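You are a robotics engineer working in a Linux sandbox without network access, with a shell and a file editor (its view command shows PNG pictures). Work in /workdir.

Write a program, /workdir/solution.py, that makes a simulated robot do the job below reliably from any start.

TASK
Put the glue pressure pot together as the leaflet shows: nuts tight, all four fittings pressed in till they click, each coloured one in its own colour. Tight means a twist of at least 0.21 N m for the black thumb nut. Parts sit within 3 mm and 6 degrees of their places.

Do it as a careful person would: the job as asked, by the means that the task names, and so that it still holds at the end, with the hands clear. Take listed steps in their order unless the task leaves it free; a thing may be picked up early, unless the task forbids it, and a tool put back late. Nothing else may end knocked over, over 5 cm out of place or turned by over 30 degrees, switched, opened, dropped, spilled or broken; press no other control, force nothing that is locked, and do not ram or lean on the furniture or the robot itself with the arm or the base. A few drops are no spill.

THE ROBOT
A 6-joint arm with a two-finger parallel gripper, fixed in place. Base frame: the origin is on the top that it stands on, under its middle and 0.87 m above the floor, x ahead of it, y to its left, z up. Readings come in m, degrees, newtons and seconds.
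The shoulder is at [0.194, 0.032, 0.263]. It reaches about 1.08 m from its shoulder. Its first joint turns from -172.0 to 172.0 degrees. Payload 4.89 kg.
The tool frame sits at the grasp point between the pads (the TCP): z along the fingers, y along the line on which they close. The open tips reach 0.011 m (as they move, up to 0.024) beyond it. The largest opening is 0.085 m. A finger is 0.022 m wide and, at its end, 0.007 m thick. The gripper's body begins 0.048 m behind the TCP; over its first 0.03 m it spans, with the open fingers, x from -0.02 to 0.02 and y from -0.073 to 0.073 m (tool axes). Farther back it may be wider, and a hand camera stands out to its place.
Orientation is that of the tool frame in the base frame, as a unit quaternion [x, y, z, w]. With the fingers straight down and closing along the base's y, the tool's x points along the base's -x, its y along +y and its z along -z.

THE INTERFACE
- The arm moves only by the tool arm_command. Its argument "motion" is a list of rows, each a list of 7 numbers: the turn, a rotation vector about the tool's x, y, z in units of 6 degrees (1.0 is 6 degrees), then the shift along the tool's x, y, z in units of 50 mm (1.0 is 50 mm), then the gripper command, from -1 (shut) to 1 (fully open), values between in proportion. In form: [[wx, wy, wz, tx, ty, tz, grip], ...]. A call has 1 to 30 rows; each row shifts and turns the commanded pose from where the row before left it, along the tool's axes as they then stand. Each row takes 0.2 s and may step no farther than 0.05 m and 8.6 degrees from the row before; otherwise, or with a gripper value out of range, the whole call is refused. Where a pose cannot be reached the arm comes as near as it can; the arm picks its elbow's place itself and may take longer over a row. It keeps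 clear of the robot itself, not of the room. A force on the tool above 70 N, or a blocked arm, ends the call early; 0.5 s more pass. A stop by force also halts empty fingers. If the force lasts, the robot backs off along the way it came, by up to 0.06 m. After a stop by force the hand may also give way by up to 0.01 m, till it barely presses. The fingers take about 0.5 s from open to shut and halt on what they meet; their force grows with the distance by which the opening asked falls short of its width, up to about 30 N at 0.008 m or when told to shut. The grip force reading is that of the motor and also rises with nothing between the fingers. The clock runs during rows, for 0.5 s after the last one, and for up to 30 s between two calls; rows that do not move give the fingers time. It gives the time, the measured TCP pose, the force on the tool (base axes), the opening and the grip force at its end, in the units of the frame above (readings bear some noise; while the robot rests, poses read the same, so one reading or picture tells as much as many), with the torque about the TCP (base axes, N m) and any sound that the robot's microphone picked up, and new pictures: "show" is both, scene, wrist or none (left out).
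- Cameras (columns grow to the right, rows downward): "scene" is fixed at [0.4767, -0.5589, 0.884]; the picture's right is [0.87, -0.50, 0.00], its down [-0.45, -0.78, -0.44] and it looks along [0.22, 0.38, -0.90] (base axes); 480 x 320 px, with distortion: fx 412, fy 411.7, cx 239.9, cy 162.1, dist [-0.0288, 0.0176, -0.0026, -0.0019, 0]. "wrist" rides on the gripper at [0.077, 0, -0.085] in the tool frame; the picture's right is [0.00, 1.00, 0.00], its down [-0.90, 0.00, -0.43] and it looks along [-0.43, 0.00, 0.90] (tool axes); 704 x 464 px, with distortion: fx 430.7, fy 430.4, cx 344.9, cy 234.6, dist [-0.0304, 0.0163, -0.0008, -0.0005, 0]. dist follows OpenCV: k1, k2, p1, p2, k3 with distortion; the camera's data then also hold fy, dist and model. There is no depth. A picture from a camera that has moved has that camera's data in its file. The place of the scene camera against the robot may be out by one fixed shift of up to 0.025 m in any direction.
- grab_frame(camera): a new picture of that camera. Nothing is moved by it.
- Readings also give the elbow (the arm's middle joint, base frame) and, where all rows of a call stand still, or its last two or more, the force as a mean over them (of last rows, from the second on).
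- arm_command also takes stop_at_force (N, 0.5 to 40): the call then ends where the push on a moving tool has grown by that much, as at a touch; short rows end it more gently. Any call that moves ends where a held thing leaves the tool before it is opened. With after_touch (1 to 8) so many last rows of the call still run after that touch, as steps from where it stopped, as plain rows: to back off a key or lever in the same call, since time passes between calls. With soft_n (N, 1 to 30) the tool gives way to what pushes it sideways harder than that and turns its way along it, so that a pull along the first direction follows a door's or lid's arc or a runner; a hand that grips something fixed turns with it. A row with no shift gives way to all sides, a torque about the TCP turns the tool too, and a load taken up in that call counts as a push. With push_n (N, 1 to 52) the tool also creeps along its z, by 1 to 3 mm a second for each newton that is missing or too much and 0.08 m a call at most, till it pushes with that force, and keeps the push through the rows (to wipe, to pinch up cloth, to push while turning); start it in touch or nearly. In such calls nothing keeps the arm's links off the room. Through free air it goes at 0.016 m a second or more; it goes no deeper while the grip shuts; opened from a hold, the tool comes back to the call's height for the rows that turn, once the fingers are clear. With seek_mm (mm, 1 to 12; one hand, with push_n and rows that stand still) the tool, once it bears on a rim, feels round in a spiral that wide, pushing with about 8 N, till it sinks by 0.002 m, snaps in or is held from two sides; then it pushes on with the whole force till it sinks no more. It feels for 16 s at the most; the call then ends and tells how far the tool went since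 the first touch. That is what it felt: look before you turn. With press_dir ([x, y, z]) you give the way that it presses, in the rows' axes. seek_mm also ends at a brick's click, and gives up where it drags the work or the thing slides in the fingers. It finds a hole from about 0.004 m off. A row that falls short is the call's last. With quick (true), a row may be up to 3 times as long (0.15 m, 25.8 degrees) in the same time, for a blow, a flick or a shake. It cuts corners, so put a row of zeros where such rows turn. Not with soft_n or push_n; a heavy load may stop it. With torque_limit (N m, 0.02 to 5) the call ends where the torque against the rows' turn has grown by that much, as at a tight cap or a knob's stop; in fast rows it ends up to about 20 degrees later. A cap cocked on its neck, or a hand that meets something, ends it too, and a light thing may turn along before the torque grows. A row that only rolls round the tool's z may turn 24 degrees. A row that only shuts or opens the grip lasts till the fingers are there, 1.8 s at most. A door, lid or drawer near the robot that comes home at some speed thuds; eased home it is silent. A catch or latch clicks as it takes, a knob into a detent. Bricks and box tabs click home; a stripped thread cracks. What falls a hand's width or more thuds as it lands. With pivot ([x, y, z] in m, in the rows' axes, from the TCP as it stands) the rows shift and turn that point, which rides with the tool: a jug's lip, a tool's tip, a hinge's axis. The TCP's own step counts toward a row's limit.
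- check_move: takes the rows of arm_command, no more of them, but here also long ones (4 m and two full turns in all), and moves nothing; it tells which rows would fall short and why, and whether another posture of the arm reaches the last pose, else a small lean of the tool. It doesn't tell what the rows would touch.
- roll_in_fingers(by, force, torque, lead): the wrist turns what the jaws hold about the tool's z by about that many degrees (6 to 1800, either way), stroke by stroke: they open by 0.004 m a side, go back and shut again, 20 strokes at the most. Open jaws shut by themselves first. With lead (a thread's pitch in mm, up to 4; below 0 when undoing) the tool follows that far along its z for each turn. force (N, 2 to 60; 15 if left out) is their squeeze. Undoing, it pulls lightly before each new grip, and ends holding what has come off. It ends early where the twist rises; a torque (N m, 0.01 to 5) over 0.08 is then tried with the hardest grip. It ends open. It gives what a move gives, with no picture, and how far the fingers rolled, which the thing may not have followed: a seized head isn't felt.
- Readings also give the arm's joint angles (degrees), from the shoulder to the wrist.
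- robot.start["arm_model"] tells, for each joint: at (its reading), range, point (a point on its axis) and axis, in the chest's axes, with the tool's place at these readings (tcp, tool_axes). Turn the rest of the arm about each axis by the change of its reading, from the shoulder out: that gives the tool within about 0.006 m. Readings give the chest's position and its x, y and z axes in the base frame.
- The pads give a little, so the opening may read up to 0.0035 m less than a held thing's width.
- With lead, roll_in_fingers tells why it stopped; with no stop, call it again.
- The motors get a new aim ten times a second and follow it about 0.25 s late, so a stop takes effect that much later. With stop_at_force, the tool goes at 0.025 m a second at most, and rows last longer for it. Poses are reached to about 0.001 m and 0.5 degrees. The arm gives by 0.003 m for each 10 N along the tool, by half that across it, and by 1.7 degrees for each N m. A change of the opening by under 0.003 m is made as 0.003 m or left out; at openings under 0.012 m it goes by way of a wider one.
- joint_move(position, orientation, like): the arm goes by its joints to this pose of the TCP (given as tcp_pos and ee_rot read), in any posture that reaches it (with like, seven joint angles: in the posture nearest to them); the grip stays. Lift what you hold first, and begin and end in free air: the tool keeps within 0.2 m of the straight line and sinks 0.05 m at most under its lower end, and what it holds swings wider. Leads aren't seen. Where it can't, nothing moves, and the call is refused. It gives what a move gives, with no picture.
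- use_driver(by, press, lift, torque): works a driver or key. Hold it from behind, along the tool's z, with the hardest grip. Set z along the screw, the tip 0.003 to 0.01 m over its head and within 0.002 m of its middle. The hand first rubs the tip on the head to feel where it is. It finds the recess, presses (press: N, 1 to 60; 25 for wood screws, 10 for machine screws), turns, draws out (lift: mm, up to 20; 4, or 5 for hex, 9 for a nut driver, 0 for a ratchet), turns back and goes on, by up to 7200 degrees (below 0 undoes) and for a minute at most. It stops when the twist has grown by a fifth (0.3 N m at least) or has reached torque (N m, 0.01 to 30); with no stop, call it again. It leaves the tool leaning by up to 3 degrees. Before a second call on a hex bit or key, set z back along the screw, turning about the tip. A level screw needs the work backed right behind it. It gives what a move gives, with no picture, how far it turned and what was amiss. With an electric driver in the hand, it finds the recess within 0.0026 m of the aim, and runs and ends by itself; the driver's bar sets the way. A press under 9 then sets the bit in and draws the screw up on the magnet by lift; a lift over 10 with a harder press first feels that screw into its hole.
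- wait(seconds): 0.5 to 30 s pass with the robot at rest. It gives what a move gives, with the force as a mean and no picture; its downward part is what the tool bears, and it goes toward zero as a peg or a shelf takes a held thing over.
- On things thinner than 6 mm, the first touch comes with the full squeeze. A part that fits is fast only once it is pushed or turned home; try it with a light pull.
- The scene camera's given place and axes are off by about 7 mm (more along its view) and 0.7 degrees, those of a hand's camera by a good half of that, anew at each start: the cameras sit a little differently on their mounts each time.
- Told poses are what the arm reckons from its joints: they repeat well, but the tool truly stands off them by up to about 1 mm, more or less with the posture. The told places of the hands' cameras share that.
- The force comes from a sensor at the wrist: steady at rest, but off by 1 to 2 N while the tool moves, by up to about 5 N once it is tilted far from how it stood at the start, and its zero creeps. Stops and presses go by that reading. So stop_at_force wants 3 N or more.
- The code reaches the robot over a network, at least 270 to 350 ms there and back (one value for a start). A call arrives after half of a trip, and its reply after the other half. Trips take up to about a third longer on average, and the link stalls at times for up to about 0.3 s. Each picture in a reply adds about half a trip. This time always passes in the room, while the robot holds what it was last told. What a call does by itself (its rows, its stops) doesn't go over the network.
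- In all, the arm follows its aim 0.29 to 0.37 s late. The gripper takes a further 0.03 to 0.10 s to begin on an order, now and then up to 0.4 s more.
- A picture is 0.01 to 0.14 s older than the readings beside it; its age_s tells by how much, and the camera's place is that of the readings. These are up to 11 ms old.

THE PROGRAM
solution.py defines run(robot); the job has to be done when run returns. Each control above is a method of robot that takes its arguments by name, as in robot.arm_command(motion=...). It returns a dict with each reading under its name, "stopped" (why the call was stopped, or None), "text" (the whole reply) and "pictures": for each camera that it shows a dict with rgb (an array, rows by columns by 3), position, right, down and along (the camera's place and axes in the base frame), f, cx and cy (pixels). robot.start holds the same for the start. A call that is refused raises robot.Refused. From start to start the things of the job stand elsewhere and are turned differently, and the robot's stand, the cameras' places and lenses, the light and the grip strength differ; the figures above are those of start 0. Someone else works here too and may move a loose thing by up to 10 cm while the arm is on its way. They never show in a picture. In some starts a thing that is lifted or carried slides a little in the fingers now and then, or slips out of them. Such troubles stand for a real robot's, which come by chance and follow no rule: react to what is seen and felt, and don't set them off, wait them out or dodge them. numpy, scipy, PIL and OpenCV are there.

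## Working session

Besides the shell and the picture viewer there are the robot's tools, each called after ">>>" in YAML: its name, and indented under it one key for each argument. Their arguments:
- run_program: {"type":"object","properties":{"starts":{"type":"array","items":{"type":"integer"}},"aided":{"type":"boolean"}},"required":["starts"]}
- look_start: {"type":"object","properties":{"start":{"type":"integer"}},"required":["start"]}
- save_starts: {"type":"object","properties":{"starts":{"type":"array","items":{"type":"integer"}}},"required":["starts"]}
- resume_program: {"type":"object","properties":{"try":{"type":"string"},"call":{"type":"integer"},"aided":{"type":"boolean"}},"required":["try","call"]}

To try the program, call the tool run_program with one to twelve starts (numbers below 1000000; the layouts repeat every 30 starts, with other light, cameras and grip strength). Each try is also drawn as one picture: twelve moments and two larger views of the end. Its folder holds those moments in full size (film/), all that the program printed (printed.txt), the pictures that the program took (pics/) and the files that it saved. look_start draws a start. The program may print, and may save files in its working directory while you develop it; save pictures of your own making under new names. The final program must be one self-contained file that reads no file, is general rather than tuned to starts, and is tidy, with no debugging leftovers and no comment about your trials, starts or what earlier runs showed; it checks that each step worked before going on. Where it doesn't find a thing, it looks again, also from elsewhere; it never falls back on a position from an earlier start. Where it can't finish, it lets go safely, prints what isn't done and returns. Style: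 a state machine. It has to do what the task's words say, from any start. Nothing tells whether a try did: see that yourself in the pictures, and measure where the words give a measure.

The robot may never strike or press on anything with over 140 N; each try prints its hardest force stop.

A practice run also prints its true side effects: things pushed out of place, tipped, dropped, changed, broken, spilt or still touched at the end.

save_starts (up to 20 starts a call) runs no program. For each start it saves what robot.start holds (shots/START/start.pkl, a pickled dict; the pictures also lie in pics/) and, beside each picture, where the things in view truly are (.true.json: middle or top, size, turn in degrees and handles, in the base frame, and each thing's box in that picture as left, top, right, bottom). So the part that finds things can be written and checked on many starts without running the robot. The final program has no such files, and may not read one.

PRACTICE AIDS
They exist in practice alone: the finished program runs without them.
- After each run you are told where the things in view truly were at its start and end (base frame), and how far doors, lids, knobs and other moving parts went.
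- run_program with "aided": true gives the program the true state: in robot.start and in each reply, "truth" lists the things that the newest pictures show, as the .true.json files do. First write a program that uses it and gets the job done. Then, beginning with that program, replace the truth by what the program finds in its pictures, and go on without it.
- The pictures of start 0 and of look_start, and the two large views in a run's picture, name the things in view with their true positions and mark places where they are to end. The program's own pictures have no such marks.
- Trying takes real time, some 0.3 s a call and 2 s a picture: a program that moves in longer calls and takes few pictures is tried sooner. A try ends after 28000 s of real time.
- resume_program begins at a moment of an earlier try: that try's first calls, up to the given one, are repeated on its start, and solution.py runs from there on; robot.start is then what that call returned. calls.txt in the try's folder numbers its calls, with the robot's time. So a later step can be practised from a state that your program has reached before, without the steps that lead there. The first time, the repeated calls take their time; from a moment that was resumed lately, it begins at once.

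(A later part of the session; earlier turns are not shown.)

>>> run_program:
  starts: [0,1,5,7]
  aided: true

```text
start 0: the program ran to its end; ended at 1244 s after 205 calls; force stops 0; side effects: none; picture: runs/017_start0/film.png
truly, at the start (base frame, m): pressure pot middle [0.73, -0.227, -0.061], turned -21.0 degrees; glue strainer middle [0.854, -0.348, -0.084], turned -45.0 degrees; lid gasket middle [0.982, -0.411, -0.118], turned -45.0 degrees; pressure pot lid middle [0.544, 0.029, -0.107], turned -45.0 degrees; thick washer middle [0.584, -0.12, -0.118], turned -45.0 degrees; thick washer middle [0.628, -0.076, -0.118], turned -45.0 degrees; thick washer middle [0.672, -0.032, -0.118], turned -45.0 degrees; black thumb nut middle [0.405, -0.033, -0.113], turned -45.0 degrees; black thumb nut middle [0.453, -0.081, -0.113], turned -45.0 degrees; black thumb nut middle [0.501, -0.129, -0.113], turned -45.0 degrees; blue air regulator middle [0.798, -0.411, -0.089], turned -45.0 degrees; black pressure gauge middle [0.858, -0.471, -0.097], turned -45.0 degrees; red safety valve middle [0.918, -0.532, -0.095], turned -45.0 degrees; brass riser pipe middle [0.914, -0.288, -0.068], turned -45.0 degrees
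truly, at the end (base frame, m): pressure pot middle [0.727, -0.231, -0.061], turned -22.0 degrees; lid gasket middle [0.723, -0.24, -0.021], turned 21.0 degrees; pressure pot lid middle [0.729, -0.229, -0.002], turned -22.0 degrees; black thumb nut middle [0.771, -0.299, 0.007], turned -15.0 degrees; black thumb nut middle [0.649, -0.25, 0.007], turned -45.0 degrees; blue air regulator middle [0.792, -0.402, -0.089], turned -42.0 degrees; black pressure gauge middle [0.855, -0.458, -0.097], turned -42.0 degrees; red safety valve middle [0.919, -0.515, -0.095], turned -42.0 degrees; yellow cloth middle [1.157, -0.298, -0.114], its own corners [[1.128, -0.333, -0.111], [1.225, -0.393, -0.129], [1.09, -0.297, -0.119], [1.131, -0.224, -0.125]], 23% lying open; fittings board middle [0.912, -0.395, -0.111], turned -42.0 degrees; pressure pot leaflet middle [0.93, 0.02, 0.003], turned -50.0 degrees
rom
LOCATE: there is no free place to look from
LOCATE: there is no free place to look from
LOCATE: there is no free place to look from
LOCATE: there is no free place to look from
Not done: fit the riser pipe, fit the blue regulator, fit the black ga

start 1: the program ran to its end; ended at 1517 s after 281 calls; force stops 0; side effects: none; picture: runs/017_start1/film.png
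truly, at the start (base frame, m): pressure pot middle [0.73, -0.197, -0.061], turned -30.0 degrees; glue strainer middle [0.854, -0.348, -0.084], turned -45.0 degrees; lid gasket middle [0.981, -0.412, -0.118], turned -45.0 degrees; pressure pot lid middle [0.55, 0.028, -0.107], turned -43.0 degrees; thick washer middle [0.595, -0.119, -0.118], turned -43.0 degrees; thick washer middle [0.637, -0.074, -0.118], turned -43.0 degrees; thick washer middle [0.679, -0.028, -0.118], turned -43.0 degrees; black thumb nut middle [0.413, -0.038, -0.113], turned -43.0 degrees; black thumb nut middle [0.463, -0.085, -0.113], turned -43.0 degrees; black thumb nut middle [0.512, -0.131, -0.113], turned -43.0 degrees; blue air regulator middle [0.798, -0.412, -0.089], turned -45.0 degrees; black pressure gauge middle [0.858, -0.472, -0.097], turned -45.0 degrees; red safety valve middle [0.918, -0.532, -0.095], turned -45.0 degrees; brass riser pipe middle [0.914, -0.288, -0.068], turned -45.0 degrees; lid board middle [0.543, -0.03, -0.126], turned -43.0 degrees
truly, at the end (base frame, m): pressure pot middle [0.727, -0.196, -0.061], turned -30.0 degrees; pressure pot lid middle [0.729, -0.194, -0.002], turned -30.0 degrees; black thumb nut middle [0.761, -0.27, 0.007], turned -13.0 degrees; black thumb nut middle [0.647, -0.204, 0.007], turned 1.0 degrees; black thumb nut middle [0.76, -0.138, 0.007], turned 36.0 degrees; blue air regulator middle [0.703, -0.17, 0.014], turned -27.0 degrees; black pressure gauge middle [0.703, -0.239, 0.006], turned -25.0 degrees; red safety valve middle [0.763, -0.204, 0.008], turned -30.0 degrees; brass riser pipe middle [0.723, -0.204, -0.005], turned -30.0 degrees
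here it was
CHECK: the pot is not where it was
CHECK: the pot is not where it was
CHECK: the pot is not where it was
CHECK: the pot is not where it was
CHECK: the pot is not where it was
CHECK: the pot is not where it was
Not done: fit the red valve.

start 5: the program ran to its end; ended at 1228 s after 203 calls; force stops 0; side effects: none; picture: runs/017_start5/film.png
truly, at the start (base frame, m): pressure pot middle [0.732, -0.19, -0.061], turned -28.0 degrees; glue strainer middle [0.854, -0.348, -0.084], turned -45.0 degrees; lid gasket middle [0.981, -0.412, -0.118], turned -45.0 degrees; pressure pot lid middle [0.548, 0.026, -0.107], turned -45.0 degrees; thick washer middle [0.587, -0.123, -0.118], turned -45.0 degrees; thick washer middle [0.631, -0.079, -0.118], turned -45.0 degrees; thick washer middle [0.675, -0.036, -0.118], turned -45.0 degrees; black thumb nut middle [0.408, -0.034, -0.113], turned -45.0 degrees; black thumb nut middle [0.456, -0.083, -0.113], turned -45.0 degrees; black thumb nut middle [0.504, -0.131, -0.113], turned -45.0 degrees; blue air regulator middle [0.798, -0.412, -0.089], turned -45.0 degrees; black pressure gauge middle [0.858, -0.472, -0.097], turned -45.0 degrees; red safety valve middle [0.918, -0.532, -0.095], turned -45.0 degrees; brass riser pipe middle [0.914, -0.288, -0.068], turned -45.0 degrees; lid board middle [0.539, -0.032, -0.126], turned -45.0 degrees
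truly, at the end (base frame, m): pressure pot lid middle [0.733, -0.188, -0.002], turned -29.0 degrees; black thumb nut middle [0.763, -0.131, 0.007], turned -11.0 degrees; blue air regulator middle [0.787, -0.403, -0.089], turned -39.0 degrees; black pressure gauge middle [0.852, -0.457, -0.097], turned -39.0 degrees; red safety valve middle [0.918, -0.511, -0.095], turned -39.0 degrees; brass riser pipe middle [0.812, -0.211, -0.121], turned -16.0 degrees; yellow cloth middle [1.156, -0.299, -0.114], its own corners [[1.128, -0.333, -0.111], [1.225, -0.393, -0.129], [1.09, -0.297, -0.119], [1.131, -0.224, -0.125]], 23% lying open; fittings board middle [0.906, -0.391, -0.111], turned -39.0 degrees; pressure pot leaflet middle [0.962, -0.006, 0.003], turned -61.0 degrees
rom
LOCATE: there is no free place to look from
LOCATE: there is no free place to look from
LOCATE: there is no free place to look from
LOCATE: there is no free place to look from
Not done: fit the riser pipe, fit the blue regulator, fit the black ga

start 7: the program ran to its end; ended at 1212 s after 198 calls; force stops 0; side effects: none; picture: runs/017_start7/film.png
truly, at the start (base frame, m): pressure pot middle [0.706, -0.189, -0.061], turned -41.0 degrees; glue strainer middle [0.854, -0.348, -0.084], turned -45.0 degrees; lid gasket middle [0.981, -0.412, -0.118], turned -45.0 degrees; pressure pot lid middle [0.538, 0.028, -0.107], turned -43.0 degrees; thick washer middle [0.583, -0.119, -0.118], turned -43.0 degrees; thick washer middle [0.625, -0.074, -0.118], turned -43.0 degrees; thick washer middle [0.667, -0.028, -0.118], turned -43.0 degrees; black thumb nut middle [0.401, -0.039, -0.113], turned -43.0 degrees; black thumb nut middle [0.451, -0.085, -0.113],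 turned -43.0 degrees; black thumb nut middle [0.501, -0.132, -0.113], turned -43.0 degrees; blue air regulator middle [0.798, -0.412, -0.089], turned -45.0 degrees; black pressure gauge middle [0.858, -0.472, -0.097], turned -45.0 degrees; red safety valve middle [0.918, -0.532, -0.095], turned -45.0 degrees; brass riser pipe middle [0.914, -0.288, -0.068], turned -45.0 degrees; lid board middle [0.531, -0.031, -0.126], turned -43.0 degrees
truly, at the end (base frame, m): pressure pot middle [0.705, -0.188, -0.061], turned -40.0 degrees; lid gasket middle [0.698, -0.195, -0.021], turned -1.0 degrees; pressure pot lid middle [0.707, -0.185, -0.002], turned -40.0 degrees; black thumb nut middle [0.725, -0.266, 0.007], turned -4.0 degrees; black thumb nut middle [0.624, -0.182, 0.007], turned -3.0 degrees; blue air regulator middle [0.792, -0.393, -0.089], turned -42.0 degrees; black pressure gauge middle [0.855, -0.45, -0.097], turned -42.0 degrees; red safety valve middle [0.917, -0.508, -0.095], turned -42.0 degrees; yellow cloth middle [1.156, -0.299, -0.114], its own corners [[1.128, -0.333, -0.111], [1.225, -0.393, -0.129], [1.09, -0.297, -0.119], [1.131, -0.224, -0.125]], 23% lying open; fittings board middle [0.912, -0.387, -0.111], turned -42.0 degrees; pressure pot leaflet middle [0.944, -0.005, 0.003], turned -31.0 degrees
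rom
LOCATE: there is no free place to look from
LOCATE: there is no free place to look from
LOCATE: there is no free place to look from
LOCATE: there is no free place to look from
Not done: fit the riser pipe, fit the blue regulator, fit the black ga
```

```bash
cd /workdir; ls; wc -l src/*; cat src/a_geometry.py src/b_hand.py src/c_shapes.py
```

```text
ba2.py
ba_gen.py
ba_lid.py
base.py
body.py
chk.py
data.py
ev.sh
fing.py
hand.py
kin.py
last.sh
mk.sh
mont.py
old
pics
runs
rv.py
shots
show.py
slides.py
solution.py
src
start0
t2.py
t3.py
t4.py
t5.py
t_cal.py
t_col.py
t_col2.py
t_dim.py
t_find.py
t_hand.py
t_hand2.py
t_label.py
t_leaf.py
t_needle.py
t_plan.py
tmp
tv.py
vis.py
  129 src/a_geometry.py
   54 src/b_hand.py
  203 src/c_shapes.py
  281 src/d_vision.py
  145 src/e_arm.py
  196 src/f_bench.py
  505 src/g_job.py
   80 src/z_debug.py
 1593 total
"""Puts the glue pressure pot together as its leaflet shows.

The wrist camera finds the parts by laying their outlines on its pictures. A state machine (Job) takes each
part through locate, approach, grasp, carry, seat, fasten and check, and goes back where a check fails.
"""
import itertools
import math
from collections import Counter
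from dataclasses import dataclass
from enum import Enum
from functools import cached_property, lru_cache

import cv2
import numpy as np
from scipy.spatial.transform import Rotation

MM = 1e-3
DEG = math.pi / 180
UP = np.array([0.0, 0.0, 1.0])
FLIP = np.diag([-1.0, 1.0, -1.0])


# ---------------------------------------------------------------- geometry

def turn(vector):
    return cv2.Rodrigues(np.asarray(vector, float))[0]


def turn_of(rot):
    return Rotation.from_matrix(rot).as_rotvec()


def about_z(degrees):
    c, s = math.cos(degrees * DEG), math.sin(degrees * DEG)
    return np.array([[c, -s, 0], [s, c, 0], [0, 0, 1]])


def heading(degrees):
    return about_z(degrees)[:, 0]


def bearing_of(vector):
    return math.atan2(vector[1], vector[0]) / DEG


def wrap(angle, period=360.0):
    return (angle + period / 2) % period - period / 2


def length(vector):
    return float(np.linalg.norm(vector))


def unit(vectors):
    return vectors / (np.linalg.norm(vectors, axis=-1, keepdims=True) + 1e-12)


def align(a, b):
    """The rotation vector that takes direction a to direction b."""
    axis = np.cross(a, b)
    if length(axis) < 1e-9:
        return np.zeros(3) if a @ b > 0 else math.pi * unit(np.cross(a, [1.0, 0.1, 0.0]))
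    return unit(axis) * math.atan2(length(axis), a @ b)


def hand(yaw, lean=0.0):
    """Fingers down, the camera behind them as seen along yaw; lean tips them forward."""
    return about_z(yaw) @ turn([0, -lean * DEG, 0]) @ FLIP


def split(rot):
    """A tool orientation as its yaw and the rotation vector of its lean."""
    lean = align(-UP, rot[:, 2])
    return bearing_of((turn(-lean) @ rot @ FLIP)[:, 0]), lean


def slant(rot):
    """How many degrees the fingers point away from straight down."""
    return length(split(rot)[1]) / DEG


def disc(radius, step):
    """Level offsets on a square grid, out to a radius."""
    line = np.arange(-(radius // step), radius // step + 1) * step
    grid = np.stack(np.meshgrid(line, line, [0.0]), -1).reshape(-1, 3)
    return grid[np.linalg.norm(grid, axis=1) <= radius + 1e-9]


class Pose:
    def __init__(self, pos=(0, 0, 0), rot=np.eye(3)):
        self.pos, self.rot = np.array(pos, float), rot

    def __matmul__(self, other):
        return Pose(self(other.pos), self.rot @ other.rot)

    def __call__(self, points):
        return np.asarray(points) @ self.rot.T + self.pos

    def __add__(self, shift):
        return Pose(self.pos + shift, self.rot)

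    def spun(self, degrees):
        return Pose(self.pos, self.rot @ about_z(degrees))

    def turned(self, vector, about):
        rot = turn(vector)
        return Pose(about + rot @ (self.pos - about), rot @ self.rot)

    @property
    def inverse(self):
        return Pose(-self.rot.T @ self.pos, self.rot.T)

    @property
    def level(self):
        return Pose(self.pos, about_z(self.yaw))

    @property
    def axis(self):
        return self.rot[:, 2]

    @property
    def tilt(self):
        return math.acos(np.clip(self.rot[2, 2], -1, 1)) / DEG

    @property
    def yaw(self):
        return bearing_of((turn(align(self.axis, UP)) @ self.rot)[:, 0])


# ---------------------------------------------------------------- the hand's own shape

WIDEST = 85 * MM
CAMERA = np.array([77, 0, -85]) * MM
SIGHT = np.array([-0.43, 0, 0.903])
BODY = [(-20, 20, -73, 73, -78, -48, 12), (-42, 42, -45, 45, -200, -78, 20),
        (-55, -42, -20, 20, -120, -80, 12), (42, 96, -23, 23, -112, -68, 12)]


def tip(width):
    """How far the finger tips reach beyond the TCP."""
    return float(np.interp(width / MM, [17, 30, 42, 64, 85], [24, 23.4, 22, 18, 11])) * MM


def finger_boxes(width):
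    """Boxes (x, x, y, y, z, z, point spacing) in mm round the fingers, in the tool frame."""
    half, end = width / MM / 2, tip(width) / MM
    sections = ((11, 7, end - 10, end, 4), (11, 13, -20, end - 10, 7), (18, 35, -48, -20, 12))
    return [(-x, x, *sorted((side * half, side * (half + out))), back, front, pitch)
            for side in (-1, 1) for x, out, back, front, pitch in sections]


@lru_cache(None)
def hand_points(width):
    """Points all over the hand at this opening, in the tool frame."""
    shells = []
    for *limits, pitch in BODY + finger_boxes(width):
        limits = np.reshape(limits, (3, 2))
        lines = [np.linspace(low, high, max(2, round((high - low) / pitch) + 1)) for low, high in limits]
        grid = np.stack(np.meshgrid(*lines), -1).reshape(-1, 3)
        shells.append(grid[(grid[:, :, None] == limits).any(axis=(1, 2))])
    return np.concatenate(shells) * MM


def clearance(points, tubes):
    """The least gap, up to 20 mm, between points and upright tubes (rows of x, y, bore, radius, bottom, top)."""
    middle = points[:, :2].mean(0)
    spread = np.linalg.norm(points[:, :2] - middle, axis=1).max()
    near = np.linalg.norm(tubes[:, :2] - middle, axis=1) - tubes[:, 3] < spread + 20 * MM
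    x, y, bore, radius, bottom, top = tubes[near & (tubes[:, 5] > points[:, 2].min() - 20 * MM)].T
    points = points[points[:, 2] < top.max(initial=-9) + 20 * MM]
    radial = np.hypot(points[:, :1] - x, points[:, 1:2] - y)
    aside = np.maximum(radial - radius, np.where(bore > 0, bore - radial, -9))
    beyond = np.maximum(points[:, 2:] - top, bottom - points[:, 2:])
    gaps = np.hypot(aside.clip(0), beyond.clip(0)) + np.maximum(aside, beyond).clip(None, 0)
    return gaps.min(initial=20 * MM)


def headroom(points, tubes):
    """How far the points have to be raised to pass over the tubes with room to spare."""
    aside = np.hypot(points[:, :1] - tubes[:, 0], points[:, 1:2] - tubes[:, 1]) - tubes[:, 3] - 15 * MM
    return max(0.0, (tubes[:, 5] + 20 * MM - 3 * aside.clip(0) - points[:, 2:]).max())


# ---------------------------------------------------------------- shapes of the parts

@dataclass(frozen=True)
class Tube:
    """A piece of a part, in mm, parallel to the part's axis and `out` away from it toward `at`."""
    radius: float
    bottom: float
    top: float
    colour: str = None
    bore: float = 0.0
    out: float = 0.0
    at: float = 0.0
    corners: int = 0        # a hexagon or a fluted knob, with its corners at `peak`
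    peak: float = 0.0
    fillets: tuple = (0, 0)
    face: str = None        # the colour of the top, where the wall only mirrors what is near
    filler: bool = False    # takes up room, but has no edge of its own

    def rim(self, radius, shares):
        """Points at these shares of the way round, and the outward directions there."""
        spokes = lambda share: np.c_[np.sin(share * 2 * math.pi), np.cos(share * 2 * math.pi), 0 * share]
        points, outward = spokes(shares) * radius, spokes(shares)
        if self.corners and radius == self.radius:
            side, along = np.divmod(shares * 2 * self.corners, 1)
            a, b = (spokes(k / 2 / self.corners) * np.where(k % 2, radius, self.peak)[:, None] for k in (side, side + 1))
            points, outward = a + (b - a) * along[:, None], unit(np.cross(UP, b - a))
        return heading(self.at) * self.out + points, outward


def spaced(span, pitch, least):
    count = max(least, round(span / pitch))
    return (np.arange(count) + 0.5) / count


class Shape:
    """A part's outline and coloured skin, as a camera would see them."""

    def __init__(self, *tubes):
        self.tubes = tubes
        self.table = MM * np.array([[*heading(t.at)[:2] * t.out, t.bore, t.radius, t.bottom, t.top] for t in tubes])
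        self.height = self.table[:, 5].max()
        self.middle = UP * self.height / 2
        self.radius = max(t.out + max(t.radius, t.peak) for t in tubes) * MM
        self.pitch = max(1.5, self.radius / MM / 16)
        self.rims = np.concatenate([rows for tube in tubes if not tube.filler for rows in self.trace(tube)])
        self.skin = np.concatenate([self.paint(tube) for tube in tubes])
        self.hull = MM * np.concatenate([t.rim(t.radius, spaced(t.radius, 1.2, 12))[0] + UP * z
                                         for t in tubes for z in (t.bottom, t.top)])

    def trace(self, tube):
        """Rows of point, outward direction, way of the face and fillet along a tube's open rims."""
        for z, way, fillet in zip((tube.bottom, tube.top), (-1, 1), tube.fillets):
            for radius, side in ((tube.radius, 1), (tube.bore, -1))[:2 if tube.bore else 1]:
                points, outward = tube.rim(radius, spaced(radius * 6, self.pitch, 12) if side < 0 or not tube.corners
                                           else spaced(0, 1, 48))
                points, outward = (points + UP * z) * MM, outward * side
                rows = np.c_[points, outward, np.tile([way, fillet * MM], (len(points), 1))]
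                yield rows[~self.contains(points + 0.2 * MM * (outward - way * UP))]

    def paint(self, tube):
        """Rows of point, outward direction and colour number on a tube's faces and wall."""
        rows, pitch = [], 2.5 * self.pitch
        for z, way, colour in ((tube.bottom, -1, tube.colour), (tube.top, 1, tube.face or tube.colour)):
            for share in spaced(tube.radius - tube.bore, pitch, 1) if colour else ():
                radius = tube.bore + (tube.radius - tube.bore) * share
                points = tube.rim(radius, spaced(radius * 6, pitch, 6))[0] + UP * z
                rows += [[*p * MM, 0, 0, way, COLOURS.index(colour)] for p in points]
        for share in spaced(tube.top - tube.bottom, pitch, 1) if tube.colour and not tube.face == tube.colour else ():
            points, out = tube.rim(tube.radius, spaced(tube.radius * 6, pitch, 8))
            points += UP * (tube.bottom + (tube.top - tube.bottom) * share)
            rows += [[*p * MM, *o, COLOURS.index(tube.colour)] for p, o in zip(points, out)]
        return np.array(rows).reshape(-1, 7)

    def contains(self, points):
        x, y, bore, radius, bottom, top = self.table.T
        radial, z = np.hypot(points[:, :1] - x, points[:, 1:2] - y), points[:, 2:]
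        return ((radial >= bore) & (radial < radius) & (z > bottom) & (z < top)).any(axis=1)

    def hides(self, points, eye):
        """Which of the points lie behind the shape, seen from the eye (both in its own frame)."""
        x, y, bore, radius, bottom, top = self.table.T
        ray = unit(eye - points) + 1e-9
        dx, dy, flat = points[:, :1] - x, points[:, 1:2] - y, (ray[:, :2] ** 2).sum(1, keepdims=True)
        middle = -(dx * ray[:, :1] + dy * ray[:, 1:2]) / flat
        miss = dx ** 2 + dy ** 2 - middle ** 2 * flat
        outer, inner = (np.sqrt(np.maximum(r ** 2 - miss, 0) / flat) for r in (radius - 0.1 * MM, bore + 0.1 * MM))
        ends = np.stack([bottom + 0.1 * MM - points[:, 2:], top - 0.1 * MM - points[:, 2:]]) / ray[:, 2:]
        enter = np.maximum(np.maximum(ends.min(0), middle - outer), 0)
        leave = np.minimum(ends.max(0), middle + outer)
        return ((enter < leave) & ((enter < middle - inner) | (leave > middle + inner))).any(axis=1)

    def outline(self, eye):
        """Rows of point and direction along the edges that show."""
        rims = self.rims[~self.hides(self.rims[:, :3], eye)]
        points, outward, facing, fillet = rims[:, :3], rims[:, 3:6], rims[:, 6:7] * UP, rims[:, 7:]
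        along, sight = np.cross(UP, outward), eye - points
        grazed = unit(np.cross(along, sight))
        grazed *= np.sign((grazed * (outward + facing)).sum(1, keepdims=True))
        shows = (fillet[:, 0] == 0) | ((sight * outward).sum(1) * (sight * facing).sum(1) < 0)
        walls = []
        for tube in self.tubes:
            to_eye = eye / MM - heading(tube.at) * tube.out
            if tube.filler or length(to_eye[:2]) < tube.radius:
                continue
            grazing = 90 - bearing_of(to_eye) + np.array([-1, 1]) * math.acos(tube.radius / length(to_eye[:2])) / DEG
            shares = np.round(grazing / 360 * tube.corners) / tube.corners if tube.corners else grazing / 360
            feet = tube.rim(tube.radius, np.arange(6) / 6 if tube.corners == 6 else shares % 1)[0]
            low, high = tube.bottom + tube.fillets[0], tube.top - tube.fillets[1]
            walls += [[x * MM, y * MM, (low + (high - low) * share) * MM, 0, 0, 1]
                      for x, y, _ in feet for share in spaced(high - low, 1.5 * self.pitch, 1)]
        walls = np.reshape(walls, (-1, 6))
        return np.r_[np.c_[points + fillet * (grazed - outward - facing), along][shows], walls[~self.hides(walls[:, :3], eye)]]

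    def surface(self, eye):
        rows = self.skin[(unit(eye - self.skin[:, :3]) * self.skin[:, 3:6]).sum(1) > 0.25]
        return rows[~self.hides(rows[:, :3], eye)]


STUDS = (90, 210, 330)
STUD_CIRCLE = 76
PORTS = {'red': 30, 'blue': 150, 'dark': 270}
PORT_CIRCLE = 40
LABEL = 270
NEEDLE = 225
THREAD = 1.25
LEAFLET_HEIGHT = 0.27


def lugs(radius, bottom, top, **more):
    return [tube for at in STUDS for tube in (
        Tube(radius, bottom, top, out=STUD_CIRCLE, at=at, **more),
        Tube(7, bottom, top, out=63, at=at, filler=True),
        *(Tube(8, bottom, top, out=out, at=at + side * swing, filler=True)
          for side in (-1, 1) for out, swing in ((63, 9), (73, 9.8))))]


COLOURS = ('red', 'blue', 'yellow', 'teal', 'steel', 'dark', 'mesh')
STEM = Tube(4.75, 0, 13, 'yellow', fillets=(1.5, 0))
HOLDER = Shape(Tube(16, -3, 11, bore=6))


@dataclass(frozen=True, eq=False)
class Kind:
    """A sort of part: what it looks like, how it can lie and where it is held. Lengths are in mm."""
    name: str
    shape: Shape
    colour: str             # it is spotted by a patch of this colour,
    patch: tuple            # at this place on it
    size: float             # and of this radius
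    sure: float             # the rating from which on a picture is taken to show it
    period: float = 0       # the degrees after which it looks the same again; 0 if it is round
    rests: tuple = (0,)     # the tilts at which it can lie still
    width: float = 0        # it is held where it is this wide,
    hold: float = 0         # at this height
    aside: float = 0        # and this far from its axis,
    reach: float = 0        # with the finger tips this far beyond
    holder: Shape = None    # what it stands in at first

    @property
    def spread(self):
        """The opening to come down over it with."""
        return (self.width + 14) * MM

    @property
    def loosened(self):
        """The opening to let go of it with."""
        return (self.width + 8) * MM


POT = Kind('pot', Shape(
    Tube(69.8, 0, 6, 'teal'), Tube(54.5, 6, 14, filler=True), Tube(54.5, 14, 110, 'teal', bore=50.1),
    Tube(23.1, 14, 20, 'steel', bore=18.9), Tube(63.9, 99, 105, 'teal', bore=54.4), *lugs(12.3, 99, 105, colour='teal'),
    *(Tube(3.9, 105, 136.4, face='steel', out=STUD_CIRCLE, at=at) for at in STUDS)),
    'teal', (0, 0, 90), 50, sure=0.25, period=120)
STRAINER = Kind('strainer', Shape(Tube(17.1, 0, 66, 'mesh'), Tube(18, 66, 76, 'yellow', bore=8.8)),
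                'yellow', (0, 0, 73), 18, sure=0.35, rests=(0, 90, 180), width=35, hold=68, reach=7)
GASKET = Kind('gasket', Shape(Tube(63.5, 0, 8, 'red', bore=55.2)),
              'red', (0, 0, 6), 63, sure=0.25, width=8.3, hold=4, aside=59.3, reach=2)
LID = Kind('lid', Shape(
    Tube(63.8, 0, 8), Tube(13, 8, 30, bore=5.2), *lugs(12.4, 0, 8, bore=4.75, face='steel'),
    *(Tube(10.9, 8, 14, colour, bore=5.2, out=PORT_CIRCLE, at=at) for colour, at in PORTS.items())),
    'blue', (*heading(PORTS['blue'])[:2] * PORT_CIRCLE, 14), 11, sure=0.25, period=360, width=26, hold=22, reach=8)
WASHER = Kind('washer', Shape(Tube(11, 0, 8, 'steel', bore=4.4, face='steel')),
              'steel', (0, 0, 6), 11, sure=0.45, rests=(0, 90), width=22, hold=4.5, reach=2.5)
NUT = Kind('thumb nut', Shape(
    Tube(8.3, 0, 6, 'dark', bore=4.05), Tube(13.85, 6, 17, 'dark', bore=4.05, corners=12, peak=14.9)),
    'dark', (0, 0, 12), 14, sure=0.38, period=30, rests=(0, 44, 90, 180), width=29, hold=11.5, reach=6)
RISER = Kind('riser pipe', Shape(
    Tube(4.85, 0, 71.2), Tube(10.4, 71.2, 89.2, 'yellow', corners=6, peak=12), Tube(3.9, 89.2, 107, 'yellow', fillets=(0, 1.5))),
    'yellow', (0, 0, 85), 12, sure=0.3, period=60, rests=(0, 86), width=21, hold=80, reach=4,
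    holder=Shape(Tube(16, 0, 30, bore=6)))
REGULATOR = Kind('blue regulator', Shape(
    STEM, Tube(11.9, 13, 35.4), Tube(12.5, 35.4, 59, 'blue', corners=12, peak=13.1, fillets=(1.8, 2))),
    'blue', (0, 0, 50), 13, sure=0.3, period=30, rests=(0, 88, 180), width=26, hold=47, reach=9, holder=HOLDER)
GAUGE = Kind('black gauge', Shape(
    STEM, Tube(8, 13, 23.6, 'yellow', corners=6, peak=9.2), Tube(19.9, 23.6, 42.7, 'dark', fillets=(1.2, 1.2)),
    Tube(18.1, 42.7, 43, face='steel')),
    'steel', (0, 0, 40), 18, sure=0.42, rests=(0, 57, 90, 180), width=40, hold=33, reach=8, holder=HOLDER)
VALVE = Kind('red valve', Shape(
    STEM, Tube(8.66, 13, 22.8, 'yellow', corners=6, peak=10), Tube(8.85, 22.8, 47, 'red', fillets=(0, 2.5))),
    'red', (0, 0, 36), 10, sure=0.28, period=60, rests=(0, 91, 180), width=18, hold=35, reach=9, holder=HOLDER)
```

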